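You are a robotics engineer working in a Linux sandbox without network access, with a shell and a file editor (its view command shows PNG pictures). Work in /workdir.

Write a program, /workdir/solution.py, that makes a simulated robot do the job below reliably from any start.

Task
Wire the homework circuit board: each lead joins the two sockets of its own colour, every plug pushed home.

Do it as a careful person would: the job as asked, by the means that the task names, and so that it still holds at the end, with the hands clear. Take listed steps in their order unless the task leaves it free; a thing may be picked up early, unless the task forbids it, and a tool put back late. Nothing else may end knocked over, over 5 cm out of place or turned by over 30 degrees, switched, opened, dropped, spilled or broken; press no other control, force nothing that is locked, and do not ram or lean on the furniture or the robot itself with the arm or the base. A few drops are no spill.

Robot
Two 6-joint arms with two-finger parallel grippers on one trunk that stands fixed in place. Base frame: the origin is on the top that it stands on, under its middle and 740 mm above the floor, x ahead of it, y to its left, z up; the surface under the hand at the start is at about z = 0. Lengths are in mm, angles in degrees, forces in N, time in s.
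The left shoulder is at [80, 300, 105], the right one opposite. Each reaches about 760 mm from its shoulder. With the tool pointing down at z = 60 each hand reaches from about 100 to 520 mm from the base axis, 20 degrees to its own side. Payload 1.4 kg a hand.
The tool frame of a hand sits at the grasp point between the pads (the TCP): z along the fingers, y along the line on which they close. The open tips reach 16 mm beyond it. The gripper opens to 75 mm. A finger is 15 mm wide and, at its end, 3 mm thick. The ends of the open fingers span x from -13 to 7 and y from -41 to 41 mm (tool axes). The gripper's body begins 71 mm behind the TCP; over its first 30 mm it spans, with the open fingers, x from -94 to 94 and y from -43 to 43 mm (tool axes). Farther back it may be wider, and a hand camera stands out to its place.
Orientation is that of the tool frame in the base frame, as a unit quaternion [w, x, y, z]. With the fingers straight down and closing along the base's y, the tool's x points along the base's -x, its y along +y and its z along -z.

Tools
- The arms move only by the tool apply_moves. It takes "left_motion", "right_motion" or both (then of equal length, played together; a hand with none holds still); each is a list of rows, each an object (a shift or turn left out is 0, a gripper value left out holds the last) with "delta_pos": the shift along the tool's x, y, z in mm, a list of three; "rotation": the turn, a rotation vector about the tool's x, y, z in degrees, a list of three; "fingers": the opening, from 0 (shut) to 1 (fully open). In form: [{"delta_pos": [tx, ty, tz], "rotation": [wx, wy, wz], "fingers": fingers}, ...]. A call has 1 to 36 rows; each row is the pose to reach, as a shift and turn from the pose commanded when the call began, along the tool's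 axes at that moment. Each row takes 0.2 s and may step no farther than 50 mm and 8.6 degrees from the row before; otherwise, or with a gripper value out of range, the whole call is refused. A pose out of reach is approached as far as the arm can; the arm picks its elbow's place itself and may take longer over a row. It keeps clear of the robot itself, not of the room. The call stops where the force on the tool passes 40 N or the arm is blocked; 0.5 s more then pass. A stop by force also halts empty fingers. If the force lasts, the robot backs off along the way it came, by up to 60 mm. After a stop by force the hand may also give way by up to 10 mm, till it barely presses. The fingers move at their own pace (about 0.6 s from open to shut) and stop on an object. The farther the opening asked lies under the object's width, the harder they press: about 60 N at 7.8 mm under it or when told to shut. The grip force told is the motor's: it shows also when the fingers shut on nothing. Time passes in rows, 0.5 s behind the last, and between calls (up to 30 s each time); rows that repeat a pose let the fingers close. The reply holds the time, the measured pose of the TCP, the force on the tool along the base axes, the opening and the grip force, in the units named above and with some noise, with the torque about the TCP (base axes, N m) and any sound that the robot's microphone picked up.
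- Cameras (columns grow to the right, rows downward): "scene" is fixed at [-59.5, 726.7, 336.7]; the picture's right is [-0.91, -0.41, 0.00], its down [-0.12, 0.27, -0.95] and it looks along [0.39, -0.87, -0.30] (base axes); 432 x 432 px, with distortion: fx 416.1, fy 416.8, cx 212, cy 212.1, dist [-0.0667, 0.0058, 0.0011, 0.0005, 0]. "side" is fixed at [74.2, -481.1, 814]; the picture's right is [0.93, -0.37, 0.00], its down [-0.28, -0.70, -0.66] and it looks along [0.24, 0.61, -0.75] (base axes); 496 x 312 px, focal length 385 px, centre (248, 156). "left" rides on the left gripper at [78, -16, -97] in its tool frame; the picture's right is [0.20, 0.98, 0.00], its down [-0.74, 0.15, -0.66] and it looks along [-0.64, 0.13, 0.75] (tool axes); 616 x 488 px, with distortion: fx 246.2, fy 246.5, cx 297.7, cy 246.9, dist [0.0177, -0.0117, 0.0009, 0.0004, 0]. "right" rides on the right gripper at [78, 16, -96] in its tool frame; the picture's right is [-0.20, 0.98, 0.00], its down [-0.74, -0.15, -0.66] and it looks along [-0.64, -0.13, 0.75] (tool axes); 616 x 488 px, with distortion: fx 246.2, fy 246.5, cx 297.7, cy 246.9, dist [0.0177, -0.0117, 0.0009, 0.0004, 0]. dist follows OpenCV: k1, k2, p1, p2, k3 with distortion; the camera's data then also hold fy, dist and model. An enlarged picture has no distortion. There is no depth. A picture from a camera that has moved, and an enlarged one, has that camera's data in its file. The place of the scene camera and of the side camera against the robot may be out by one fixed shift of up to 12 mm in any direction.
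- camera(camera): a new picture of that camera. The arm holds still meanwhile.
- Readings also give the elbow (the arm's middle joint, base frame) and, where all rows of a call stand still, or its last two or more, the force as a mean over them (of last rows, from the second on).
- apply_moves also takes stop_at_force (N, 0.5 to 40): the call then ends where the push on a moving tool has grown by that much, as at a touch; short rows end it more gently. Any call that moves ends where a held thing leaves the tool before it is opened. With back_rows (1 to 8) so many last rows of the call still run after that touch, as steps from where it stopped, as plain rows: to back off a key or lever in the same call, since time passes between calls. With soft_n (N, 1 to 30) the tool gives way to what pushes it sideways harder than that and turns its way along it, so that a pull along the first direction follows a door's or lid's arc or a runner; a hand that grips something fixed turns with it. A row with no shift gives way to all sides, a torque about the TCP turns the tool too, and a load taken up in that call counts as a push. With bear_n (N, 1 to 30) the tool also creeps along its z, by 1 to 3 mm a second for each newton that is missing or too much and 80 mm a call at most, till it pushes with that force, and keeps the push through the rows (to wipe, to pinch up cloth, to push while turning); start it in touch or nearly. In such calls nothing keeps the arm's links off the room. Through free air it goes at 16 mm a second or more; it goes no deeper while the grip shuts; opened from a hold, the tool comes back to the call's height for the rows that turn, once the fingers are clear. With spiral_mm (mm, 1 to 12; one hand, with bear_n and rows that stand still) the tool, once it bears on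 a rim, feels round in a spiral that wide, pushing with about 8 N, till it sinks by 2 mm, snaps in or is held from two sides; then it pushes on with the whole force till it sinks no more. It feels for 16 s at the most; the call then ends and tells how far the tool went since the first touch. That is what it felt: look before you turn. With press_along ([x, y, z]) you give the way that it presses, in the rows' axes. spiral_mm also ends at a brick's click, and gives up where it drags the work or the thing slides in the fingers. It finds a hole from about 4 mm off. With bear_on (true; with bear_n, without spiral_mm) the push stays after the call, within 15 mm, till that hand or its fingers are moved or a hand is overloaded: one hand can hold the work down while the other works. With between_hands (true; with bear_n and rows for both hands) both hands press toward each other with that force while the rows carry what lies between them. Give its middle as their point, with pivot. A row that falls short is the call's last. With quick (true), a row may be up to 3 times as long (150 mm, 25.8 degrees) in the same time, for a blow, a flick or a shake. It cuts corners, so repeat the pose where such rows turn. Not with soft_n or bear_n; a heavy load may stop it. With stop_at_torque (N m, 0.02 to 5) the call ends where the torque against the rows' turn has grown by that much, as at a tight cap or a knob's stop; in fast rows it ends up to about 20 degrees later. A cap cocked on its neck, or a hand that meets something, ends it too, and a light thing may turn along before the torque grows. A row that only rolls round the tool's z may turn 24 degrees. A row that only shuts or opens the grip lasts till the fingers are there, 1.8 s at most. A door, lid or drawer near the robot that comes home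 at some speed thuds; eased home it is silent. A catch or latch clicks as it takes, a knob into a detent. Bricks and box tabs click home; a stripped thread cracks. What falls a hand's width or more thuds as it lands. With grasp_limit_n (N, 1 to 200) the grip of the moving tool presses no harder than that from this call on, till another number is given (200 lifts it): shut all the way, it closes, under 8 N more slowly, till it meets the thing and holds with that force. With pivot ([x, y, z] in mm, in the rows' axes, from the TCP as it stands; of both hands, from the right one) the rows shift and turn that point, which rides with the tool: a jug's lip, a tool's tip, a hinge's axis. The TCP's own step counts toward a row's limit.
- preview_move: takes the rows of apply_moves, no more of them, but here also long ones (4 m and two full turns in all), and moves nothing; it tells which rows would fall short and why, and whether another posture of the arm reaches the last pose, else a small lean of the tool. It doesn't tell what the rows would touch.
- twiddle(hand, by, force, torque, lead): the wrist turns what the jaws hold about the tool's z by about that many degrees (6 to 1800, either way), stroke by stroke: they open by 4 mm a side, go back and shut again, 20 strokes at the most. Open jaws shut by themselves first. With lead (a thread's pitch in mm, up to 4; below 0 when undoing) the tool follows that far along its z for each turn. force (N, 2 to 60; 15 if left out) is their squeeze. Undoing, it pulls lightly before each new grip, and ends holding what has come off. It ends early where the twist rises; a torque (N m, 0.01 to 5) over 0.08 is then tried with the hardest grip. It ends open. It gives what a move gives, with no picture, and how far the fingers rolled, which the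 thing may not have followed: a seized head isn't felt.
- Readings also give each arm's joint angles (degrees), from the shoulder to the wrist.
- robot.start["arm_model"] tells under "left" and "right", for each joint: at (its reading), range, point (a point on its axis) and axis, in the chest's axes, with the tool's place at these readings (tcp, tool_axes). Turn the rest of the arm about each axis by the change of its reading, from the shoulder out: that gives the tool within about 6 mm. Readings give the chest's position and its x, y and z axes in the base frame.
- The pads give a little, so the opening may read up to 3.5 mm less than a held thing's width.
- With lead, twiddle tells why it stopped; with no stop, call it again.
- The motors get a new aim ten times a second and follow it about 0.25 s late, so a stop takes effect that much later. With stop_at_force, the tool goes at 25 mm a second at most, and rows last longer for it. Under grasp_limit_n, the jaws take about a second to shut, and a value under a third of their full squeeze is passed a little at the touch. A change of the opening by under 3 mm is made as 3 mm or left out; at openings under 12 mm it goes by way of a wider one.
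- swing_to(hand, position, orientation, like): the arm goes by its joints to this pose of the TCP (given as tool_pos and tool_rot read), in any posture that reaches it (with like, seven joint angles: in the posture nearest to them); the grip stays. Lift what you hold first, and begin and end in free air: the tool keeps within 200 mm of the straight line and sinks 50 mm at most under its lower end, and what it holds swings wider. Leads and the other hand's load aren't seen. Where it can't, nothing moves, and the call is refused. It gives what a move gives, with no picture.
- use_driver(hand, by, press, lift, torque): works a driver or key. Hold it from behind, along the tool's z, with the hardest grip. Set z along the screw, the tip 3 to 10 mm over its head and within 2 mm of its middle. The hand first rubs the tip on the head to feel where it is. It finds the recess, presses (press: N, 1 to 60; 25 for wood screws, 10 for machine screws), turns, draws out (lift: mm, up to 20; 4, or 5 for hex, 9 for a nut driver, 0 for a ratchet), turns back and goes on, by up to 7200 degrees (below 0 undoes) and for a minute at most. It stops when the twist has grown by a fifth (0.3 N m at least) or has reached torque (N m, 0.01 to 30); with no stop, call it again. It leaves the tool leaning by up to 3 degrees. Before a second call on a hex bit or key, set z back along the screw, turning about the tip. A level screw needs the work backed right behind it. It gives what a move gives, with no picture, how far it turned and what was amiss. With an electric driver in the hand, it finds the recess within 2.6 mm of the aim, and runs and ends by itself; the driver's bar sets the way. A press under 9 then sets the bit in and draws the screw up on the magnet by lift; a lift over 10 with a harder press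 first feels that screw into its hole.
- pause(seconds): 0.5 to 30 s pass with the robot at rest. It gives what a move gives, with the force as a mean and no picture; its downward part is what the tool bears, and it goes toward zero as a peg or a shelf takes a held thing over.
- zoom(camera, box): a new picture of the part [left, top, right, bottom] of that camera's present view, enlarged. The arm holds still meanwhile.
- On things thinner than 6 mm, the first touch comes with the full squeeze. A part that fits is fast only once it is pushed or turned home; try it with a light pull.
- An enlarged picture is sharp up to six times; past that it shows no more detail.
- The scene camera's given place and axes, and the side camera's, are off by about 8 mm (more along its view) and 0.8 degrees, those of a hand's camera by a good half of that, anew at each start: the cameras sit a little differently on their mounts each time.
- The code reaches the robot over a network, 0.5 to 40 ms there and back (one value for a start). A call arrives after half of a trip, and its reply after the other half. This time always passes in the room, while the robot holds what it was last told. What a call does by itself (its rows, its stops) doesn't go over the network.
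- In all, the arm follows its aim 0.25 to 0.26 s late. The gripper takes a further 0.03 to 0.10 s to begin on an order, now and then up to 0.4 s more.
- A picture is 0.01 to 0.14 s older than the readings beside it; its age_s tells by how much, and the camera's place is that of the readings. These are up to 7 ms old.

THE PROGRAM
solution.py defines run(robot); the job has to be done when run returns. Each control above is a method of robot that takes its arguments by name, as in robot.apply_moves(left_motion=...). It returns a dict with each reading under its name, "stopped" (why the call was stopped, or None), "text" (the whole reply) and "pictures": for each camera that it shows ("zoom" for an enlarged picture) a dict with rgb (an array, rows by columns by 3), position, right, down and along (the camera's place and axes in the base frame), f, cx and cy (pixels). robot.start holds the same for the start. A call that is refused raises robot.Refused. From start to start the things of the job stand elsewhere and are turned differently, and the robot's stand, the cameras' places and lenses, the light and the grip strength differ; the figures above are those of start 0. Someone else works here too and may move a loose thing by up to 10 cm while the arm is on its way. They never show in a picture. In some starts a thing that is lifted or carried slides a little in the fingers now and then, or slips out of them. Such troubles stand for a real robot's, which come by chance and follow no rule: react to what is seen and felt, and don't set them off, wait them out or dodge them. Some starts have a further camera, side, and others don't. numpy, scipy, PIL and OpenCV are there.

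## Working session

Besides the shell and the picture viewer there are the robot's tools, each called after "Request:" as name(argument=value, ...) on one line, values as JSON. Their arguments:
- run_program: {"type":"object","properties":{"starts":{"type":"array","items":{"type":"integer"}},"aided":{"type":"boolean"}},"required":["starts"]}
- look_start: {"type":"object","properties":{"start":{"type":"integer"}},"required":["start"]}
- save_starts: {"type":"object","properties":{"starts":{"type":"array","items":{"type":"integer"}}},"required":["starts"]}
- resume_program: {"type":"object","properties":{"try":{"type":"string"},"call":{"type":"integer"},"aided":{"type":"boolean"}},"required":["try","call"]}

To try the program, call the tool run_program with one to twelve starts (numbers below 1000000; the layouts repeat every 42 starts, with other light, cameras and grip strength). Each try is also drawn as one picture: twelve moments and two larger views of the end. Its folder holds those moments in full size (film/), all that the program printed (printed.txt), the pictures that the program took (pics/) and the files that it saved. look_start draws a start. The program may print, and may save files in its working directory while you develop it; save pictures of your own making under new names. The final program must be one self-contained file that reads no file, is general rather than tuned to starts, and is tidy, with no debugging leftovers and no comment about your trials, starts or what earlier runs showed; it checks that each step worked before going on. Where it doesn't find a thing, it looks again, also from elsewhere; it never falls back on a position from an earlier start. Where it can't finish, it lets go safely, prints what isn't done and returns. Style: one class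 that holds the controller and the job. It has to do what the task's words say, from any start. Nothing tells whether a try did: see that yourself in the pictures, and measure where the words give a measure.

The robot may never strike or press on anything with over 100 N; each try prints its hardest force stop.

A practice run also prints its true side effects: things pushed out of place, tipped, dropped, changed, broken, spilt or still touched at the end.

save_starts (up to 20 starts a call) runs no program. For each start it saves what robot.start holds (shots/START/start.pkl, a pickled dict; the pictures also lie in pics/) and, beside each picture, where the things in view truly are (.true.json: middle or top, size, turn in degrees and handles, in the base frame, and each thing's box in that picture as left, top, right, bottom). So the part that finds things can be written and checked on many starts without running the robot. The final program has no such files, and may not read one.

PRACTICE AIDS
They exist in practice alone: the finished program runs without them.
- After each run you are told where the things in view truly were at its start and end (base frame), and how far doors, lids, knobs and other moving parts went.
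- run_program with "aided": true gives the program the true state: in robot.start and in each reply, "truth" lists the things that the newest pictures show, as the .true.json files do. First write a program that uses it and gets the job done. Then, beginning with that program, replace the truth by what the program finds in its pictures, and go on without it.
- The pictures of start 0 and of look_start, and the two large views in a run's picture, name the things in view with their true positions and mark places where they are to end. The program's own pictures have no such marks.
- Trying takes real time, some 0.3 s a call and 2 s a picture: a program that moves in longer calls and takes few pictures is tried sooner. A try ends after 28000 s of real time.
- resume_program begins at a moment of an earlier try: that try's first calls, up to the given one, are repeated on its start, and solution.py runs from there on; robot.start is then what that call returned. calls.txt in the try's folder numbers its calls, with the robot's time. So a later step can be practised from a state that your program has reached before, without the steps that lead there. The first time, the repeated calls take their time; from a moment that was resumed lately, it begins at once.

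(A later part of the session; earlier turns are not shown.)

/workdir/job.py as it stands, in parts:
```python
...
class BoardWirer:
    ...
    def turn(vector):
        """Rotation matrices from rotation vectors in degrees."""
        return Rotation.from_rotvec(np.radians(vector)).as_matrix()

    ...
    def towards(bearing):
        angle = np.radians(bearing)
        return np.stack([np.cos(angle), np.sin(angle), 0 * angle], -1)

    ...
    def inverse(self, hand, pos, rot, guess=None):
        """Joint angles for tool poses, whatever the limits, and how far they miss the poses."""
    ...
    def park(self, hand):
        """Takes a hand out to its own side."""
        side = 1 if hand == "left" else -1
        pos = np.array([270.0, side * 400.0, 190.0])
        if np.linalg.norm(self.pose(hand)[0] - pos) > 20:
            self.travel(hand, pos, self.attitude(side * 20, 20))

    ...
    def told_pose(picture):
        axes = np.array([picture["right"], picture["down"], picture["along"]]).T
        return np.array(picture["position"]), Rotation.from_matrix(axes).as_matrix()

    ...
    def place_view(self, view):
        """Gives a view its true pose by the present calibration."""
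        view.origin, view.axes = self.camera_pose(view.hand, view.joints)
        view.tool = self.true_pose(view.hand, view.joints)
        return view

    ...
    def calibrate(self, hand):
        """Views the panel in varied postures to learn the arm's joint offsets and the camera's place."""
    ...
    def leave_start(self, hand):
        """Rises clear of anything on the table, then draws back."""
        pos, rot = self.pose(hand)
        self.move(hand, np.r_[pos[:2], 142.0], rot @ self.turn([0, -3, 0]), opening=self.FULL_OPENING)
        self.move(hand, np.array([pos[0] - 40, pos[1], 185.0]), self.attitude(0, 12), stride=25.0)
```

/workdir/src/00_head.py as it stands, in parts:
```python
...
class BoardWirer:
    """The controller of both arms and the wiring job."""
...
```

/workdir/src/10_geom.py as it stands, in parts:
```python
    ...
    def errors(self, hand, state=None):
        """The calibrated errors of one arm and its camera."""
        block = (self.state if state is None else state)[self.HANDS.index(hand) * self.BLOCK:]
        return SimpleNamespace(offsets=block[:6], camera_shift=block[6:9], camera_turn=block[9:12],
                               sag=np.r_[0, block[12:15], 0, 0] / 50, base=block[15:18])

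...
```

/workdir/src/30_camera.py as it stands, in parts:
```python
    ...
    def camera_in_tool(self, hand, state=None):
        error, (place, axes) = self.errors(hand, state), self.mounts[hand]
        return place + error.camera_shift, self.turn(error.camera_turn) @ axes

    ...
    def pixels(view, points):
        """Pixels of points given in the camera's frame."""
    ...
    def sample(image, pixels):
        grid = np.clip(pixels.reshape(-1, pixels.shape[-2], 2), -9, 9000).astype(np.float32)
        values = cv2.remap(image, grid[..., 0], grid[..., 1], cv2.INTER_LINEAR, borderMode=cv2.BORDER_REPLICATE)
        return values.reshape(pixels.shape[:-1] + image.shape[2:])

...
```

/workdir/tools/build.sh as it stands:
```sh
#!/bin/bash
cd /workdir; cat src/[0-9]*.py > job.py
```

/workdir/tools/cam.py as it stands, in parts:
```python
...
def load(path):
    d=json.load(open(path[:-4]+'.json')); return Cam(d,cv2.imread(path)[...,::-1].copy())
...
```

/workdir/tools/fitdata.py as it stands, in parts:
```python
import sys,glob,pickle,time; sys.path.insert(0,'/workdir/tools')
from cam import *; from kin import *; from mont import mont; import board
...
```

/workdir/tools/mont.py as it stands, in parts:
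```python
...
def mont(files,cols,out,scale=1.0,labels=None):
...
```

```bash
cd /workdir && cat tools/mont.py tools/cam.py; head -c 2500 runs/007_start0/printed.txt; ls runs/007_start0; head -20 runs/007_start0/calls.txt
```

```text
import sys,cv2,numpy as np
def mont(files,cols,out,scale=1.0,labels=None):
    ims=[cv2.imread(f) if isinstance(f,str) else f for f in files]
    ims=[cv2.resize(i,None,fx=scale,fy=scale,interpolation=cv2.INTER_AREA if scale<1 else cv2.INTER_CUBIC) for i in ims]
    h=max(i.shape[0] for i in ims); w=max(i.shape[1] for i in ims)
    rows=(len(ims)+cols-1)//cols
    M=np.zeros((rows*h,cols*w,3),np.uint8)
    for k,i in enumerate(ims):
        r,c=divmod(k,cols); M[r*h:r*h+i.shape[0],c*w:c*w+i.shape[1]]=i
        lab=labels[k] if labels else (files[k] if isinstance(files[k],str) else str(k))
        cv2.putText(M,lab[-34:],(c*w+3,r*h+14),cv2.FONT_HERSHEY_SIMPLEX,0.45,(0,255,255),1)
    cv2.imwrite(out,M)
if __name__=='__main__':
    mont(sys.argv[4:],int(sys.argv[2]),sys.argv[1],float(sys.argv[3]))
import numpy as np, json, cv2
class Cam:
    def __init__(s,d,rgb=None):
        s.p=np.array(d['position'],float); R=np.array([d['right'],d['down'],d['along']],float).T
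        u,_,vt=np.linalg.svd(R); s.R=u@vt
        s.K=np.array([[d['f'],0,d['cx']],[0,d.get('fy',d['f']),d['cy']],[0,0,1.]])
        s.dist=np.array(d.get('dist',np.zeros(5)),float)
        s.rgb=d.get('rgb') if rgb is None else rgb
    def projc(s,X):
        X=np.asarray(X,float); z=np.maximum(X[...,2],1e-3); x=X[...,0]/z; y=X[...,1]/z
        r2=np.minimum(x*x+y*y,4); k1,k2,p1,p2,k3=s.dist; g=1+r2*(k1+r2*(k2+r2*k3))
        xd=x*g+2*p1*x*y+p2*(r2+2*x*x); yd=y*g+p1*(r2+2*y*y)+2*p2*x*y
        return np.stack([s.K[0,0]*xd+s.K[0,2],s.K[1,1]*yd+s.K[1,2]],-1)
    def proj(s,X): return s.projc((np.asarray(X,float)-s.p)@s.R)
    def rayc(s,uv):
        uv=np.asarray(uv,float); n=cv2.undistortPoints(uv.reshape(-1,1,2),s.K,s.dist).reshape(uv.shape)
        return np.concatenate([n,np.ones(uv.shape[:-1]+(1,))],-1)
    def ray(s,uv): return s.rayc(uv)@s.R.T
def load(path):
    d=json.load(open(path[:-4]+'.json')); return Cam(d,cv2.imread(path)[...,::-1].copy())
def sample(c,X):
    uv=c.proj(X).astype(np.float32); return cv2.remap(c.rgb,uv[...,0],uv[...,1],cv2.INTER_LINEAR)
calls.txt
film
film.png
log.pkl
pics
printed.txt
solution.py
1 1.4 s apply_moves
2 2.7 s apply_moves
3 3.7 s swing_to
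4 4.7 s pause
5 4.7 s camera
6 6.0 s swing_to
7 7.0 s pause
8 7.0 s camera
9 7.8 s swing_to
10 8.8 s pause
11 8.8 s camera
12 9.8 s swing_to
13 10.8 s pause
14 10.8 s camera
15 11.8 s swing_to
16 12.8 s pause
17 12.8 s camera
18 13.9 s swing_to
19 14.9 s pause
20 14.9 s camera
```

```bash
cd /workdir && cat > tools/dev.py <<'E'
"""dev helpers (not part of the final program)"""
import sys, time, pickle, traceback
import numpy as np
sys.path.insert(0,'/workdir'); sys.path.insert(0,'/workdir/tools')
np.set_printoptions(precision=1,suppress=True,linewidth=170)
from job import BoardWirer
class Dev(BoardWirer):
    def __init__(s,robot):
        s.truth={}; s.views=[]; s.ncall=0
        outer=s
        class Wrap:
            start=robot.start; Refused=robot.Refused
            def __getattr__(w,name):
                f=getattr(robot,name)
                def g(**k):
                    outer.ncall+=1
                    r=f(**k); outer.note(r); return r
                return g
        s.note(robot.start)
        super().__init__(Wrap())
    def note(s,r):
        if 'truth' in r and r['truth']:
            t=r['truth']; t=t['things'] if isinstance(t,dict) else t
            s.last_truth=t
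            for th in t:
                if 'board' in th['name']: s.truth['board']=th
    def true_panel(s):
        b=s.truth.get('board')
        if b is None: return None
        yaw=b['yaw']+90; return np.r_[b['centre'][:2],44.]+s.turn([0,0,yaw])@[-50,0,0],yaw
    def true_plugs(s):
        out=[]
        for th in getattr(s,'last_truth',[]):
            if 'banana' in th['name']:
                d=s.towards(np.array(th['yaw']+90.)); out.append((th['name'].split()[0],np.array(th['centre'])-4*d,d,th['tilt']))
        return out
    def report(s,tag=''):
        tp=s.true_panel(); sd=np.sqrt(np.diag(s.cov))
        print(f'[{s.ncall}] {tag} panel',s.state[-4:],'sd',sd[-4:],'true',tp)
        for i,h in enumerate(s.HANDS):
            b=s.state[i*18:i*18+18]; print('   ',h,'off',b[:6],'cam',b[6:9],b[9:12],'sag',b[12:15],'base',b[15:18],'| sd',sd[i*18:i*18+12])
E
cat > solution.py <<'E'
import sys; sys.path.insert(0,'/workdir/tools')
from dev import *
class T(Dev):
    def see_panel(s,view,search=False):
        t=time.time(); f=super().see_panel(view,search)
        print(f'[{s.ncall}] see',view.hand,None if f is None else (f.support,f.rims),s.state[-4:],round(time.time()-t,2)); return f
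def run(robot):
    w=T(robot)
    try:
        for h in w.HANDS: w.leave_start(h)
        w.park('right')
        for h in w.HANDS:
            w.calibrate(h); w.report(h); w.park(h)
    except Exception: traceback.print_exc(file=sys.stdout)
E
tools/build.sh
```

```text
(no output)
```

Request:
run_program(starts=[0,1,2,3], aided=true)

```text
start 0: the program ran to its end; ended at 56 s after 35 calls; force stops 0; side effects: none; picture: runs/008_start0/film.png
truly, at the start (base frame, mm): yellow test lead middle [212.0, 104.0, 6.0]; yellow banana plug middle [201.0, 231.0, 6.0], turned -1.0 degrees; yellow banana plug middle [242.0, 230.0, 6.0], turned -1.0 degrees; blue test lead middle [286.0, 86.0, 4.0]; blue banana plug middle [271.0, 212.0, 6.0], turned 0.0 degrees; blue banana plug middle [312.0, 212.0, 6.0], turned 0.0 degrees; red test lead middle [391.0, -26.0, 4.0]; black test lead middle [352.0, 93.0, 4.0]; black banana plug middle [346.0, 212.0, 6.0], turned -3.0 degrees; black banana plug middle [386.0, 210.0, 6.0], turned -3.0 degrees; homework circuit board middle [520.0, 115.0, 62.0], turned -82.0 degrees; yellow fish t-shirt middle [476.0, 628.0, 32.0], its own corners (two of the hem, then the upper outer ends) [[458.0, 619.0, 21.0], [479.0, 613.0, 1.0], [495.0, 688.0, 1.0], [500.0, 523.0, 8.0]], the middle of its top edge [538.0, 624.0, 1.0], 19% lying open
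truly, at the end (base frame, mm): yellow test lead middle [212.0, 104.0, 6.0]; yellow banana plug middle [201.0, 231.0, 6.0], turned -1.0 degrees; yellow banana plug middle [242.0, 230.0, 6.0], turned -1.0 degrees; blue test lead middle [286.0, 86.0, 4.0]; blue banana plug middle [271.0, 212.0, 6.0], turned 0.0 degrees; blue banana plug middle [312.0, 212.0, 6.0], turned 0.0 degrees; red test lead middle [391.0, -26.0, 4.0]; red banana plug middle [300.0, -99.0, 6.0], turned 122.0 degrees; red banana plug middle [279.0, -64.0, 6.0], turned 122.0 degrees; black test lead middle [352.0, 93.0, 4.0]; black banana plug middle [346.0, 212.0, 6.0], turned -3.0 degrees; black banana plug middle [386.0, 210.0, 6.0], turned -3.0 degrees; yellow fish t-shirt middle [476.0, 628.0, 32.0], its own corners (two of the hem, then the upper outer ends) [[458.0, 619.0, 21.0], [479.0, 613.0, 1.0], [495.0, 688.0, 1.0], [500.0, 523.0, 8.0]], the middle of its top edge [538.0, 624.0, 1.0], 19% lying open; homework circuit board middle [520.0, 115.0, 62.0], turned -82.0 degrees
[7] see left (186, array([22, 22, 24, 24, 24, 24, 24, 20])) [443.6  92.6  43.8   5.9] 2.66
[9] see left (151, array([15,  0, 14, 24, 24, 24, 12, 24])) [450.1 109.4  43.8  10. ] 0.05
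[11] see left (233, array([ 6, 20, 24, 24, 24, 24, 24, 24])) [460.1 112.2  43.7  10.6] 0.06
[13] see left (134, array([ 1, 19, 24, 24, 24, 21,  0,  0])) [463.3 117.3  43.7  10.7] 0.04
[15] see left (252, array([24, 24, 24, 24, 24, 20, 24, 22])) [460.6 114.4  43.8   9.6] 0.06
[17] see left (223, array([ 9, 24, 24, 24, 11, 24, 24, 24])) [460.5 113.5  43.8   9.4] 0.04
[19] see left (205, array([14, 19, 23, 20, 24, 24, 24, 24])) [459.9 114.3  43.7   9.2] 0.04
[19] left panel [463.6 113.1  43.5   9.3] sd [ 5.9 12.2  1.   1.8] true (array([470.5, 108. ,  44. ]), 8.0)
    left off [-0.5  1.1 -1.4  3.9  0.9  0.7] cam [ 2.2 -0.8  6.1] [ 0.  -0.  -0.4] sag [ 0.3  0.5 -0.1] base [ 0.  -0.   0.5] | sd [1.7 0.4 0.6 0.4 0.2 0.4 0.5 0.7 0.6 0.2 0.2 0.3]
    right off [0. 0. 0. 0. 0. 0.] cam [0. 0. 0.] [0. 0. 0.] sag [0. 0. 0.] base [0. 0. 0.] | sd [2.5 2.5 2.5 2.5 2.5 2.5 5.  5.  5.  0.5 0.5 0.5]
[22] see right (142, array([ 4, 17, 19, 23, 21, 20, 21, 17])) [466.4 117.6  43.2  10.2] 2.34
[24] see right (198, array([23, 24, 24,  9, 22, 21, 24, 22])) [467.  119.3  43.3  10.4] 0.04
[26] see right (200, array([ 0, 13, 24, 24, 24, 24, 24, 20])) [467.9 121.4  43.4  10.6] 0.04
[28] see right (109, array([ 0,  0, 16, 24, 24, 19, 16,  2])) [467.8 121.4  43.3  10.6] 0.07
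[30] see right (199, array([ 0, 17, 13, 23, 24, 24, 24, 23])) [467.9 122.2  43.2  10.6] 0.09
[32] see right (199, array([24, 24, 24, 14, 24, 24, 24, 11])) [467.6 121.   43.1  10.5] 0.07
[34] see right (172, array([ 0, 18, 24, 24, 24, 24, 20, 15])) [467.7 120.9  43.   10.5] 0.06
[34] right panel [467.3 118.5  42.2  10.6] sd [1.6 2.4 0.9 0.3] true (array([470.5, 108. ,  44. ]), 8.0)
    left off [-1.4  1.4 -1.5  3.8  0.9  1.1] cam [ 2.2 -1.   6.3] [-0.1 -0.1 -0.4] sag [ 0.2  0.5 -0.1] base [ 0.1 -0.5  0.3] | sd [0.3 0.4 0.5 0.4 0.2 0.4 0.5 0.7 0.6 0.2 0.2 0.3]
    right off [ 3.3  1.1 -2.  -0.9  4.5  2.2] cam [-2.2  1.4 -0.6] [ 0.1 -0.1  0.2] sag [ 0.3 -0.1 -0.7] base [-0.1  0.5  1.5] | sd [0.3 0.5 0.7 0.5 0.2 0.4 0.5 0.7 0.6 0.2 0.2 0.3]

start 1: the program ran to its end; ended at 49 s after 30 calls; force stops 0; side effects: none; picture: runs/008_start1/film.png
truly, at the start (base frame, mm): yellow test lead middle [205.0, 155.0, 5.0]; yellow banana plug middle [165.0, 278.0, 6.0], turned 7.0 degrees; yellow banana plug middle [206.0, 283.0, 6.0], turned 7.0 degrees; blue test lead middle [272.0, 171.0, 5.0]; blue banana plug middle [264.0, 296.0, 6.0], turned -3.0 degrees; blue banana plug middle [305.0, 294.0, 6.0], turned -2.0 degrees; red test lead middle [332.0, -189.0, 5.0]; red banana plug middle [216.0, -208.0, 6.0], turned 90.0 degrees; red banana plug middle [216.0, -168.0, 6.0], turned 90.0 degrees; black test lead middle [257.0, 97.0, 5.0]; black banana plug middle [291.0, 211.0, 6.0], turned -22.0 degrees; black banana plug middle [328.0, 195.0, 6.0], turned -22.0 degrees; homework circuit board middle [466.0, 117.0, 62.0], turned -107.0 degrees; yellow fish t-shirt middle [426.0, 628.0, 32.0], its own corners (two of the hem, then the upper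 outer ends) [[408.0, 619.0, 21.0], [429.0, 613.0, 1.0], [445.0, 688.0, 1.0], [450.0, 523.0, 8.0]], the middle of its top edge [488.0, 624.0, 1.0], 19% lying open
truly, at the end (base frame, mm): yellow test lead middle [205.0, 155.0, 5.0]; yellow banana plug middle [165.0, 278.0, 6.0], turned 7.0 degrees; yellow banana plug middle [206.0, 283.0, 6.0], turned 7.0 degrees; blue test lead middle [272.0, 171.0, 5.0]; blue banana plug middle [264.0, 296.0, 6.0], turned -3.0 degrees; blue banana plug middle [305.0, 294.0, 6.0], turned -2.0 degrees; red test lead middle [332.0, -189.0, 5.0]; red banana plug middle [216.0, -208.0, 6.0], turned 90.0 degrees; red banana plug middle [216.0, -168.0, 6.0], turned 90.0 degrees; black test lead middle [257.0, 97.0, 5.0]; black banana plug middle [291.0, 211.0, 6.0], turned -22.0 degrees; black banana plug middle [328.0, 195.0, 6.0], turned -22.0 degrees; yellow fish t-shirt middle [426.0, 628.0, 32.0], its own corners (two of the hem, then the upper outer ends) [[408.0, 619.0, 21.0], [429.0, 613.0, 1.0], [445.0, 688.0, 1.0], [450.0, 523.0, 8.0]], the middle of its top edge [488.0, 624.0, 1.0], 19% lying open; homework circuit board middle [466.0, 117.0, 62.0], turned -107.0 degrees
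[7] see left (181, array([14, 19, 22, 23, 24, 24, 24, 24])) [412.9 134.   43.8 -17.4] 2.06
[9] see left (136, array([ 8,  0, 16, 24, 24, 21,  0, 24])) [421.7 135.5  43.7 -16. ] 0.04
[11] see left (227, array([ 7, 17, 22, 23, 24, 24, 24, 24])) [423.6 130.   43.7 -16.5] 0.04
[13] see left (108, array([ 0, 20, 24, 24, 23,  9,  0,  0])) [422.3 131.6  43.6 -16.3] 0.11
[15] see left (232, array([24, 24, 24, 24, 24, 19, 21, 16])) [421.6 131.9  43.6 -16.5] 0.05
[17] see left (205, array([ 8, 24, 24, 24,  5, 24, 24, 24])) [422.1 132.8  43.6 -16.4] 0.04
[19] see left (198, array([11, 19, 24, 19, 24, 24, 24, 24])) [422.1 132.8  43.6 -16.4] 0.11
[19] left panel [424.8 129.2  43.6 -17. ] sd [ 6.9 14.7  1.   2.3] true (array([418.2, 131.6,  44. ]), -17.0)
    left off [-0.4  1.2 -1.6  0.7 -1.2 -1.5] cam [ 0.1 -1.5 -1. ] [-0.2  0.2 -0.8] sag [-0.1  0.1 -0.3] base [0.  0.  0.4] | sd [2.3 0.3 0.4 0.4 0.2 0.4 0.5 0.6 0.6 0.2 0.2 0.3]
    right off [0. 0. 0. 0. 0. 0.] cam [0. 0. 0.] [0. 0. 0.] sag [0. 0. 0.] base [0. 0. 0.] | sd [2.5 2.5 2.5 2.5 2.5 2.5 5.  5.  5.  0.5 0.5 0.5]
[22] see right (145, array([ 0,  3,  7, 20, 20, 21, 23, 24])) [426.3 132.4  43.7 -16.5] 1.89
[24] see right (158, array([ 0,  0, 23, 24, 24, 24, 16,  8])) [427.7 135.7  43.8 -16. ] 0.07
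[26] see right (259, array([18, 24, 24, 24, 24, 24, 24, 24])) [427.1 134.5  43.7 -16.2] 0.03
[28] see right (249, array([24, 24, 24, 24, 21, 24, 24, 13])) [427.3 134.9  43.7 -16.2] 0.06
[28] right panel [427.3 135.3  43.6 -16.2] sd [1.6 2.5 0.9 0.4] true (array([418.2, 131.6,  44. ]), -17.0)
    left off [-1.3  1.2 -1.6  0.7 -1.2 -1.6] cam [ 0.1 -1.4 -1.1] [-0.1  0.2 -0.8] sag [-0.1  0.1 -0.3] base [0.  0.3 0.4] | sd [0.4 0.3 0.4 0.4 0.2 0.4 0.5 0.6 0.6 0.2 0.2 0.3]
    right off [ 0.3  0.  -0.4 -1.9 -0.8  1.7] cam [ 1.7 -2.1  4. ] [-0.1 -0.2 -0.2] sag [ 0.3  0.2 -0.2] base [-0.  -0.3  0. ] | sd [0.3 0.4 0.6 0.5 0.3 0.5 0.7 0.9 0.7 0.3 0.3 0.3]

start 2: the program ran to its end; ended at 56 s after 35 calls; force stops 0; side effects: none; picture: runs/008_start2/film.png
truly, at the start (base frame, mm): yellow test lead middle [167.0, 85.0, 6.0]; yellow banana plug middle [153.0, 212.0, 6.0], turned 0.0 degrees; yellow banana plug middle [193.0, 212.0, 6.0], turned 0.0 degrees; blue test lead middle [237.0, 86.0, 4.0]; blue banana plug middle [221.0, 212.0, 6.0], turned 0.0 degrees; blue banana plug middle [263.0, 212.0, 6.0], turned 0.0 degrees; red test lead middle [252.0, -237.0, 5.0]; red banana plug middle [139.0, -207.0, 6.0], turned 66.0 degrees; red banana plug middle [155.0, -170.0, 6.0], turned 66.0 degrees; black test lead middle [286.0, 155.0, 7.0]; black banana plug middle [303.0, 273.0, 6.0], turned -15.0 degrees; black banana plug middle [342.0, 262.0, 6.0], turned -15.0 degrees; homework circuit board middle [448.0, 159.0, 62.0], turned -84.0 degrees; yellow fish t-shirt middle [426.0, 628.0, 32.0], its own corners (two of the hem, then the upper outer ends) [[408.0, 619.0, 21.0], [429.0, 613.0, 1.0], [445.0, 688.0, 1.0], [450.0, 523.0, 8.0]],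 the middle of its top edge [488.0, 624.0, 1.0], 19% lying open; notions tray middle [200.0, -190.0, -200.0], turned 0.0 degrees
truly, at the end (base frame, mm): yellow test lead middle [167.0, 85.0, 6.0]; yellow banana plug middle [153.0, 212.0, 6.0], turned 0.0 degrees; yellow banana plug middle [193.0, 212.0, 6.0], turned 0.0 degrees; blue test lead middle [237.0, 86.0, 4.0]; blue banana plug middle [221.0, 212.0, 6.0], turned 0.0 degrees; blue banana plug middle [263.0, 212.0, 6.0], turned 0.0 degrees; red test lead middle [252.0, -237.0, 5.0]; red banana plug middle [139.0, -207.0, 6.0], turned 66.0 degrees; red banana plug middle [155.0, -170.0, 6.0], turned 66.0 degrees; black test lead middle [286.0, 155.0, 7.0]; black banana plug middle [303.0, 273.0, 6.0], turned -15.0 degrees; black banana plug middle [342.0, 262.0, 6.0], turned -15.0 degrees; yellow fish t-shirt middle [426.0, 628.0, 32.0], its own corners (two of the hem, then the upper outer ends) [[408.0, 619.0, 21.0], [429.0, 613.0, 1.0], [445.0, 688.0, 1.0], [450.0, 523.0, 8.0]], the middle of its top edge [488.0, 624.0, 1.0], 19% lying open; homework circuit board middle [448.0, 159.0, 62.0], turned -84.0 degrees; notions tray middle [200.0, -190.0, -200.0], turned 0.0 degrees
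[7] see left (245, array([24, 24, 24, 24, 24, 24, 24, 24])) [404.6 159.6  44.1   5.6] 2.74
[9] see left (171, array([ 0,  0, 24, 24, 24, 24,  2, 24])) [411.4 156.   44.1   6.1] 0.04
[11] see left (266, array([20, 24, 24, 24, 24, 24, 24, 24])) [412.1 155.7  44.1   6.4] 0.06
[13] see left (151, array([ 0, 21, 24, 24, 24, 20,  0,  0])) [410.8 156.6  44.3   6.4] 0.04
[15] see left (264, array([24, 24, 24, 24, 24, 24, 24, 24])) [410.5 155.1  44.2   6.4] 0.07
[17] see left (225, array([ 6, 24, 24, 24,  7, 24, 24, 24])) [410.7 155.7  44.2   6.4] 0.04
[19] see left (259, array([23, 24, 24, 19, 24, 24, 24, 24])) [411.6 157.7  44.2   6.5] 0.04
[19] left panel [412.7 157.6  44.3   6.4] sd [ 6.1 14.6  0.9  2.4] true (array([398.3, 153.8,  44. ]), 6.0)
    left off [-0.2  0.4 -0.7 -1.9  1.1  1.5] cam [-2.4 -0.7  4.9] [ 0.4 -0.4  0. ] sag [-0.1 -0.  -0.3] base [-0.   0.  -0.3] | sd [2.4 0.3 0.4 0.4 0.2 0.4 0.4 0.6 0.6 0.2 0.2 0.3]
    right off [0. 0. 0. 0. 0. 0.] cam [0. 0. 0.] [0. 0. 0.] sag [0. 0. 0.] base [0. 0. 0.] | sd [2.5 2.5 2.5 2.5 2.5 2.5 5.  5.  5.  0.5 0.5 0.5]
[22] see right (132, array([ 0, 16, 14, 21, 19, 18, 23, 21])) [413.2 158.9  44.1   6.7] 2.6
[24] see right (199, array([24, 24, 24, 24,  8, 21, 23, 20])) [411.8 155.5  44.2   6. ] 0.04
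[26] see right (154, array([ 0,  0,  0, 19, 24, 24, 24, 24])) [410.7 153.2  44.2   5.6] 0.03
[28] see right (118, array([ 0,  0, 14, 21, 24, 22, 14,  9])) [410.  151.4  44.1   5.3] 0.03
[30] see right (186, array([ 0, 17, 15, 24, 24, 24, 24, 23])) [408.5 148.8  44.1   4.6] 0.05
[32] see right (193, array([24, 24, 24, 13, 24, 24, 18, 14])) [408.3 148.4  44.1   4.5] 0.07
[34] see right (153, array([ 0,  0, 18, 24, 24, 23, 24, 16])) [408.5 148.5  44.    4.6] 0.08
[34] right panel [407.9 146.4  43.7   4.5] sd [1.4 2.2 0.9 0.3] true (array([398.3, 153.8,  44. ]), 6.0)
    left off [ 1.6  0.3 -0.5 -2.   1.1  1.5] cam [-2.5 -0.6  4.9] [ 0.4 -0.4  0. ] sag [-0.1 -0.  -0.3] base [-0.   0.2 -0.4] | sd [0.4 0.3 0.4 0.4 0.2 0.4 0.4 0.6 0.6 0.2 0.2 0.3]
    right off [-1.3  0.8 -0.8  1.7  1.1  4.2] cam [ 6.  -1.8 -8. ] [-0.3 -0.3 -0. ] sag [ 0.4 -0.  -0.6] base [ 0.  -0.2  0.7] | sd [0.2 0.5 0.7 0.5 0.2 0.4 0.6 0.8 0.6 0.2 0.2 0.3]

start 3: the program ran to its end; ended at 51 s after 34 calls; force stops 0; side effects: none; picture: runs/008_start3/film.png
truly, at the start (base frame, mm): yellow test lead middle [226.0, 56.0, 5.0]; yellow banana plug middle [201.0, 182.0, 6.0], turned 2.0 degrees; yellow banana plug middle [243.0, 184.0, 6.0], turned 2.0 degrees; blue test lead middle [272.0, 121.0, 5.0]; blue banana plug middle [290.0, 248.0, 6.0], turned -19.0 degrees; blue banana plug middle [327.0, 235.0, 6.0], turned -19.0 degrees; red test lead middle [381.0, -256.0, 5.0]; red banana plug middle [264.0, -263.0, 6.0], turned 84.0 degrees; red banana plug middle [269.0, -223.0, 6.0], turned 84.0 degrees; black test lead middle [354.0, 41.0, 3.0]; black banana plug middle [331.0, 158.0, 6.0], turned 4.0 degrees; black banana plug middle [372.0, 161.0, 6.0], turned 4.0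 degrees; homework circuit board middle [476.0, 68.0, 62.0], turned -96.0 degrees; yellow fish t-shirt middle [476.0, 578.0, 32.0], its own corners (two of the hem, then the upper outer ends) [[458.0, 569.0, 21.0], [479.0, 563.0, 1.0], [495.0, 638.0, 1.0], [500.0, 473.0, 8.0]], the middle of its top edge [538.0, 574.0, 1.0], 19% lying open
truly, at the end (base frame, mm): yellow test lead middle [226.0, 56.0, 5.0]; yellow banana plug middle [201.0, 182.0, 6.0], turned 2.0 degrees; yellow banana plug middle [243.0, 184.0, 6.0], turned 2.0 degrees; blue test lead middle [272.0, 121.0, 5.0]; blue banana plug middle [290.0, 248.0, 6.0], turned -19.0 degrees; blue banana plug middle [327.0, 235.0, 6.0], turned -19.0 degrees; red test lead middle [381.0, -256.0, 5.0]; red banana plug middle [264.0, -263.0, 6.0], turned 84.0 degrees; red banana plug middle [269.0, -223.0, 6.0], turned 84.0 degrees; black test lead middle [354.0, 41.0, 3.0]; black banana plug middle [331.0, 158.0, 6.0], turned 4.0 degrees; black banana plug middle [372.0, 161.0, 6.0], turned 4.0 degrees; homework circuit board middle [476.0, 68.0, 62.0], turned -96.0 degrees; yellow fish t-shirt middle [476.0, 578.0, 32.0], its own corners (two of the hem, then the upper outer ends) [[458.0, 569.0, 21.0], [479.0, 563.0, 1.0], [495.0, 638.0, 1.0], [500.0, 473.0, 8.0]], the middle of its top edge [538.0, 574.0, 1.0], 19% lying open
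[7] see left (231, array([24, 24, 24, 24, 24, 24, 24, 24])) [415.3  59.1  44.   -6.1] 2.72
[9] see left (171, array([17,  0, 11, 24, 24, 24, 13, 24])) [413.   59.1  43.9  -6.5] 0.03
[11] see left (259, array([18, 24, 24, 24, 24, 24, 24, 24])) [412.3  57.3  43.9  -6.9] 0.09
[13] see left (149, array([10, 14, 24, 24, 24, 16, 10,  0])) [411.1  61.8  44.3  -6.9] 0.08
[15] see left (263, array([24, 24, 24, 24, 24, 24, 24, 24])) [410.6  63.8  44.3  -6.7] 0.06
[17] see left (231, array([10, 24, 24, 24,  8, 24, 24, 24])) [410.3  63.   44.3  -6.9] 0.05
[19] see left (248, array([22, 24, 24, 20, 24, 24, 24, 24])) [411.8  65.3  44.3  -6.7] 0.07
[19] left panel [413.   64.6  44.3  -6.7] sd [10.  14.4  0.9  2.4] true (array([426.3,  73.2,  44. ]), -6.0)
    left off [-0.2  0.5  0.1  2.6 -3.1 -1.2] cam [-1.1  1.2  3.7] [-0.1 -0.5 -1.4] sag [ 0.2 -0.1  0. ] base [ 0.  -0.  -0.3] | sd [2.3 0.3 0.5 0.4 0.2 0.4 0.5 0.7 0.6 0.2 0.2 0.3]
    right off [0. 0. 0. 0. 0. 0.] cam [0. 0. 0.] [0. 0. 0.] sag [0. 0. 0.] base [0. 0. 0.] | sd [2.5 2.5 2.5 2.5 2.5 2.5 5.  5.  5.  0.5 0.5 0.5]
[22] see right (198, array([ 4, 21, 24, 23, 23, 23, 23, 24])) [422.8  78.1  44.3  -4.4] 2.4
[24] see right (244, array([24, 24, 24, 17, 20, 24, 24, 24])) [424.9  81.6  44.3  -3.9] 0.04
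[26] see right (161, array([ 0,  0,  0, 19, 24, 24, 24, 24])) [425.1  81.8  44.4  -3.9] 0.04
[28] see right (153, array([ 0,  0, 24, 24, 24, 24, 19,  3])) [425.7  82.7  44.4  -3.7] 0.06
[30] see right (254, array([13, 24, 24, 24, 24, 24, 24, 24])) [425.9  83.3  44.4  -3.7] 0.1
[32] see right (235, array([24, 24, 24, 13, 24, 24, 24, 10])) [426.   83.   44.3  -3.7] 0.07
[34] see right (150, array([ 0,  0,  0, 10, 24, 24, 24, 24])) [426.3  83.   44.3  -3.5] 0.07
Traceback (most recent call last):
  File "solution.py", line 13, in run
    w.calibrate(h); w.report(h); w.park(h)
    ~~~~~~~~~~~^^^
  File "/workdir/job.py", line 646, in calibrate
    raise self.Trouble(f"the {hand} camera does not show the fingertips")
job.BoardWirer.Trouble: the right camera does not show the fingertips
```

```bash
cd /workdir && ls runs/008_start3/pics | head -50 && python3 tools/mont.py viz/m.png 4 0.6 runs/008_start3/pics/*_right.png
```

```text
000_left.json
000_left.png
000_right.json
000_right.png
000_scene.json
000_scene.png
000_side.json
000_side.png
008_left.json
008_left.png
011_left.json
011_left.png
013_left.json
013_left.png
016_left.json
016_left.png
018_left.json
018_left.png
020_left.json
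020_left.png
023_left.json
023_left.png
027_right.json
027_right.png
029_right.json
029_right.png
032_right.json
032_right.png
034_right.json
034_right.png
037_right.json
037_right.png
039_right.json
039_right.png
041_right.json
041_right.png
```

View /workdir/viz/m.png

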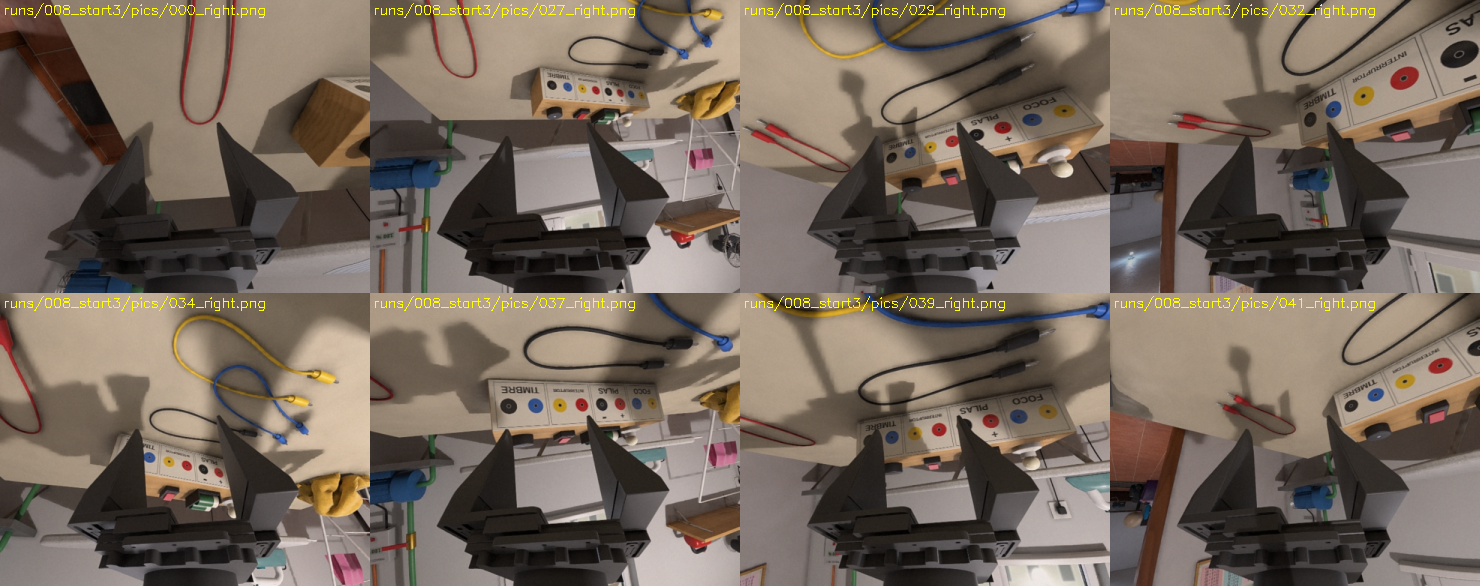

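```bash
cd /workdir && cat > tools/offline.py <<'E'
"""replay saved pictures as views"""
import sys,glob,json,pickle,cv2,numpy as np
sys.path.insert(0,'/workdir'); sys.path.insert(0,'/workdir/tools')
from types import SimpleNamespace
from job import BoardWirer
np.set_printoptions(precision=1,suppress=True,linewidth=170)
def wirer(start=0,cls=BoardWirer):
    st=pickle.load(open(f'/workdir/shots/{start}/start.pkl','rb'))
    return cls(SimpleNamespace(start=st))
def loadview(w,path,hand=None,opening=75.):
    d=json.load(open(path[:-4]+'.json')); hand=hand or ('left' if 'left' in path else 'right')
    place,axes=w.told_pose(d); rot=axes@w.mounts[hand][1].T; pos=place-rot@w.mounts[hand][0]
    v=SimpleNamespace(hand=hand,rgb=cv2.imread(path)[...,::-1].copy(),opening=opening,joints=w.inverse(hand,pos,rot)[0],
        lens=np.array([[d['f'],0,d['cx']],[0,d.get('fy',d['f']),d['cy']],[0,0,1.]]),dist=np.array(d.get('dist',np.zeros(5)),float),path=path)
    v.log=np.log(v.rgb.astype(np.float32)+8)
    return w.place_view(v)
E
cat runs/008_start3/pics/027_right.json; python3 - <<'E'
import sys; sys.path.insert(0,'/workdir/tools')
from offline import *
from mont import mont
ims=[]
for s in range(4):
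  w=wirer(s)
  for h in w.HANDS:
    vs=[loadview(w,p) for p in sorted(glob.glob(f'/workdir/runs/008_start{s}/pics/*_{h}.png'))[1:]]
    g=[]
    for v in vs:
        L=cv2.GaussianBlur(v.log,(0,0),0.7)
        gx=cv2.Sobel(L,cv2.CV_32F,1,0)/8; gy=cv2.Sobel(L,cv2.CV_32F,0,1)/8
        g.append(np.minimum(np.sqrt((gx**2+gy**2).mean(-1)),0.15))
    G=np.median(g,0)
    im=np.uint8(np.clip(G/0.15*255,0,255))[180:340,150:470]
    ims.append(cv2.cvtColor(im,cv2.COLOR_GRAY2BGR))
mont(ims,2,'/workdir/viz/m.png',2.2)
E
```

```text
{"position": [129.0, -177.2, 245.6], "right": [-0.1921, 0.9734, 0.1245], "down": [0.2603, -0.0718, 0.9629], "along": [0.9462, 0.2174, -0.2396], "f": 246.2, "cx": 297.7, "cy": 246.9, "fy": 246.5, "dist": [0.0177, -0.0117, 0.0009, 0.0004, 0], "model": "radial", "age_s": 0.095}
```

View /workdir/viz/m.png

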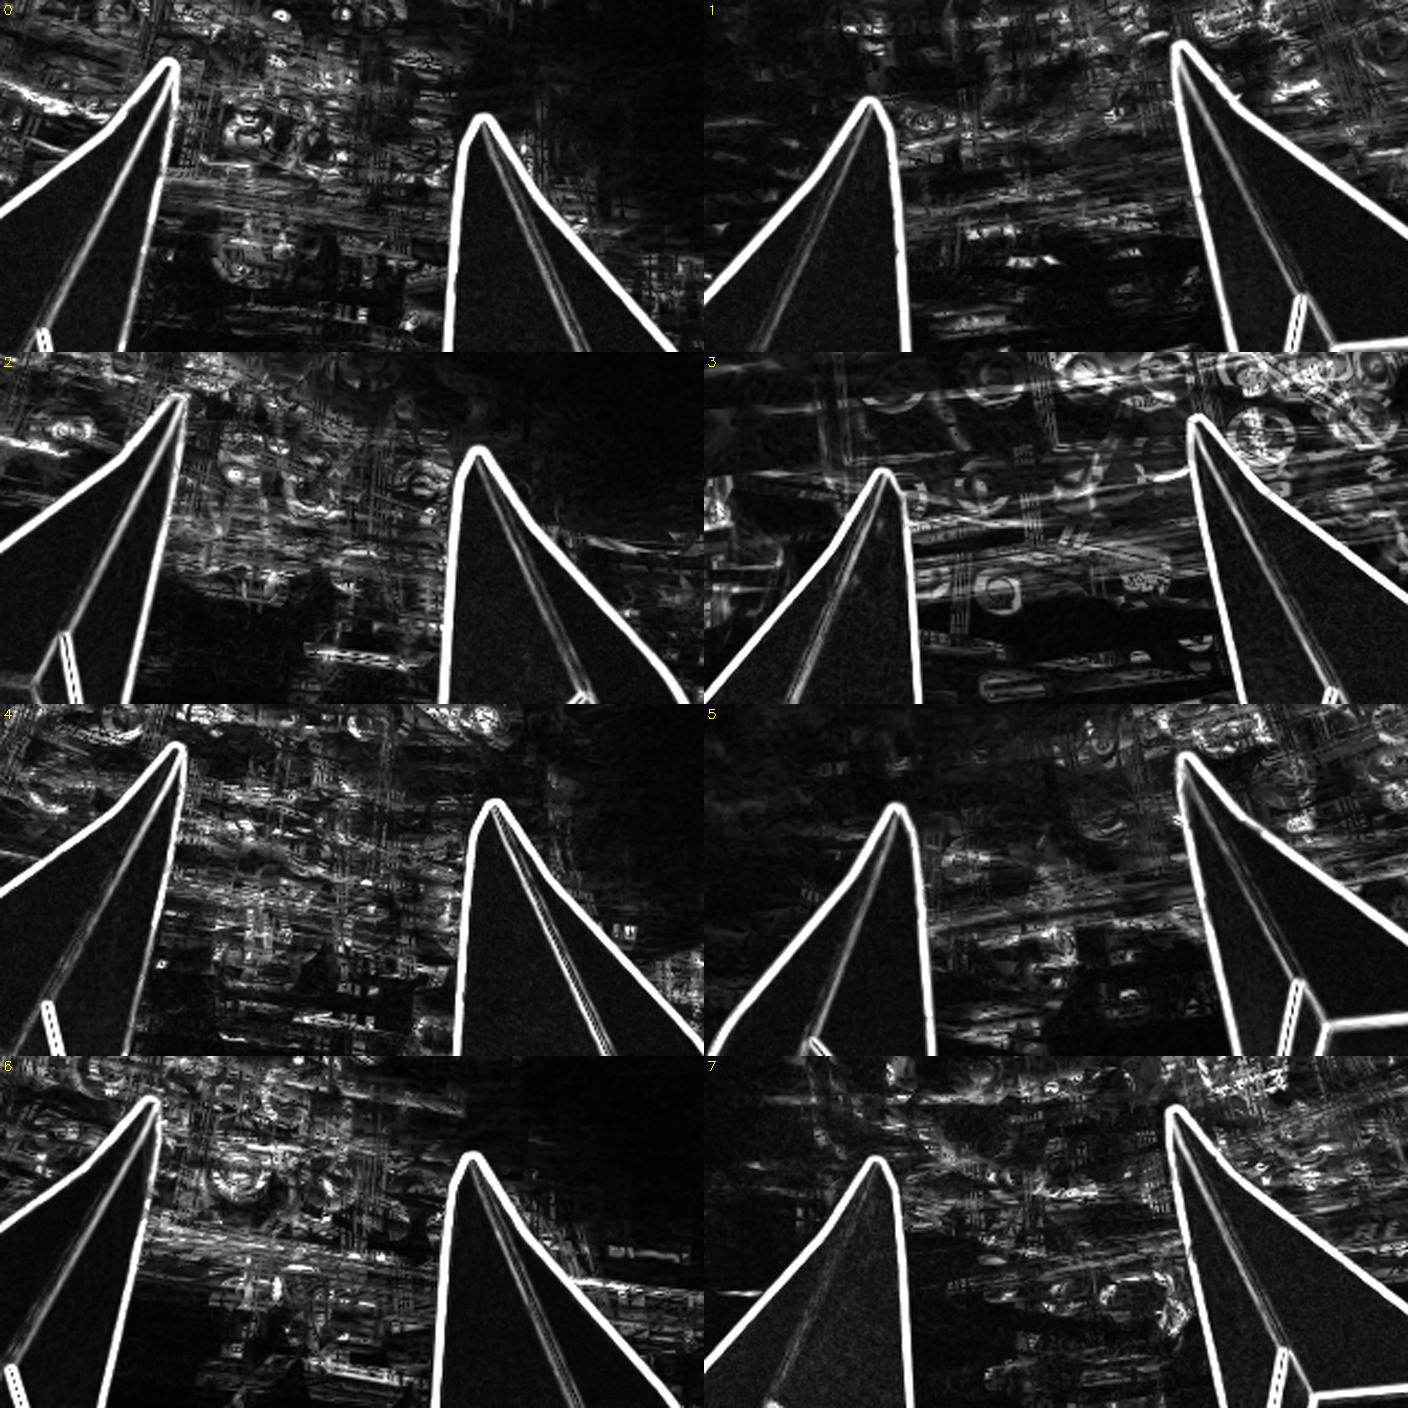

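```bash
cd /workdir && cat > tools/fingerfit.py <<'E'
import sys; sys.path.insert(0,'/workdir/tools')
from offline import *
from mont import mont
from scipy.optimize import least_squares
sets=[]
for s in range(4):
  w=wirer(s)
  for h in w.HANDS:
    vs=[loadview(w,p) for p in sorted(glob.glob(f'/workdir/runs/008_start{s}/pics/*_{h}.png'))[1:]]
    for k,v in enumerate(vs): w.place_view(v); w.see_panel(v,search=k<3)
    L=np.array([cv2.GaussianBlur(v.log.mean(-1),(0,0),0.6) for v in vs])
    gy,gx=np.gradient(L,axis=(1,2))
    sets.append((w.camera_in_tool(h),vs[0],np.median(gx,0).astype(np.float32),np.median(gy,0).astype(np.float32),L.mean(0)))
    print(s,h,w.errors(h).camera_shift,np.sqrt(np.diag(w.cov))[w.HANDS.index(h)*18+6:][:3])
def verts(g):
    return np.array([[g[0],0,-14],[g[1],0,16],[6,0,16],[6,g[2],16],[6,g[3],g[4]],[6,g[5],-22]])
def outline(g,side):
    V=verts(g); P=[];T=[]
    for a,b in zip(V,V[1:]):
        n={0:20,1:6,2:2,3:10,4:14}[len(T) and T[-1][1]+1]
        for t in (np.arange(n)+.5)/n: P.append(a+t*(b-a)); T.append((b-a,len(set(x[1] for x in T))-(0 if t<=.5/n+1e-9 else 1)))
    P=np.array(P); D=np.array([t[0] for t in T]); D=D/np.linalg.norm(D,axis=1,keepdims=True)
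    return (P+[0,37.5,0])*[1,side,1],D*[1,side,1]
def proj(st,sh,P): (pl,ax),v=st[:2]; return BoardWirer.pixels(v,(P-pl-sh)@ax)
g=np.array([-41,-5,3,7,0,19.]); SH=np.zeros((8,3))
def normals(st,sh,g,side):
    P,D=outline(g,side); u=proj(st,sh,P); d=proj(st,sh,P+D*.1)-u; d/=np.linalg.norm(d,axis=1,keepdims=True)
    return u,np.stack([d[:,1],-d[:,0]],1)*side
for i,st in enumerate(sets):
    best=[]
    for dx in np.arange(-9,9.1,.5):
      for dy in np.arange(-6,6.1,.5):
        sh=st[0][1]@[dy,dx,0]; sc=0
        for side in (-1,1):
            u,n=normals(st,sh,g,side) if (dx,dy)==(-9,-6) or 1 else 0
            sc+=np.minimum(BoardWirer.sample(st[2],u)*n[:,0]+BoardWirer.sample(st[3],u)*n[:,1],.1).sum()
        best.append((sc,tuple(sh)))
    SH[i]=max(best)[1]; print(i,max(best)[0],SH[i])
for it,reach in enumerate((6,4,3,2,2)):
    obs=[]
    for i,st in enumerate(sets):
        for side in (-1,1):
            u,n=normals(st,SH[i],g,side); o=np.arange(-reach,reach+.01,.1); U=u[:,None]+o[:,None]*n[:,None]
            sc=BoardWirer.sample(st[2],U)*n[:,:1]+BoardWirer.sample(st[3],U)*n[:,1:]
            wt=np.maximum(sc-.6*sc.max(1,keepdims=True),0); obs.append((i,side,u+((wt@o)/(wt.sum(1)+1e-9))[:,None]*n,n))
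    def res(x):
        r=[((proj(sets[i],x[6+3*i:9+3*i],outline(x[:6],side)[0])-U)*n).sum(1) for i,side,U,n in obs]
        return np.concatenate(r+[x[6:]/3,[(x[4]-0)/5]])
    r=least_squares(res,np.r_[g,SH.ravel()],loss='soft_l1',f_scale=.3); g=r.x[:6]; SH=r.x[6:].reshape(8,3)
    print(np.round(g,2).tolist(),np.median(np.abs(r.fun)))
print(SH,SH.mean(0),SH.std(0))
ims=[]
for i,st in enumerate(sets):
    im=cv2.cvtColor(np.uint8(np.exp(st[4]))[185:305,190:430],cv2.COLOR_GRAY2BGR); im=cv2.resize(im,None,fx=3,fy=3,interpolation=cv2.INTER_CUBIC)
    for side in (-1,1):
        for u in normals(st,SH[i],g,side)[0]: cv2.circle(im,tuple(int(a) for a in ((u-[190,185]+.5)*3-.5)*16),16,(0,0,255),-1,cv2.LINE_AA,4)
    ims.append(im)
mont(ims,2,'/workdir/viz/m.png',1)
E
python3 tools/fingerfit.py
```

```text
0 left [2.8 0.5 2.5] [1.2 1.8 1.9]
0 right [-3.8  3.7 -6.6] [1.1 1.6 1.8]
1 left [ 1.9 -0.9 -3.7] [1.2 1.7 2. ]
1 right [ 2.9 -1.3  0.2] [1.6 2.  2.1]
2 left [-2.1 -1.7  3.4] [1.1 1.7 2. ]
2 right [  5.6   0.6 -10.9] [1.1 1.5 1.8]
3 left [-0.1  4.1  3.7] [1.2 1.7 1.9]
3 right [ 2.1  2.9 -7.2] [1.1 1.5 1.6]
0 4.572718935331046 [ 1.6 -1.4  1.6]
1 4.822556972523275 [ 5.  -2.   3.9]
2 5.335472434062535 [1.6 0.2 1.3]
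3 3.646103920069564 [ 2.9 -0.9  2.3]
4 5.161132242221402 [0.8 0.3 0.7]
5 5.449612005653362 [ 2.3 -2.1  1.7]
6 4.688038097173175 [ 1.  -0.7  1. ]
7 5.173845254665738 [ 1.7 -0.7  1.3]
[-27.7, -5.48, 2.32, 6.94, -6.86, 12.6] 0.3160477388481334
[-29.28, -6.4, 2.3, 7.16, -10.24, 11.84] 0.17669736337348685
[-29.27, -6.54, 2.3, 7.15, -10.52, 11.9] 0.1566853447397134
[-29.24, -6.53, 2.31, 7.16, -10.53, 11.91] 0.1562871890097309
[-29.24, -6.52, 2.31, 7.17, -10.53, 11.91] 0.15671947993381163
[[-0.9 -0.6  3.9]
 [ 2.  -2.1  7. ]
 [-0.6 -0.2  2.6]
 [-1.3 -0.1  3.7]
 [-0.4  0.7  0.8]
 [ 0.1 -1.9  3.4]
 [-0.7 -0.9  2. ]
 [-0.2 -0.9  3.2]] [-0.3 -0.8  3.3] [0.9 0.9 1.7]
```

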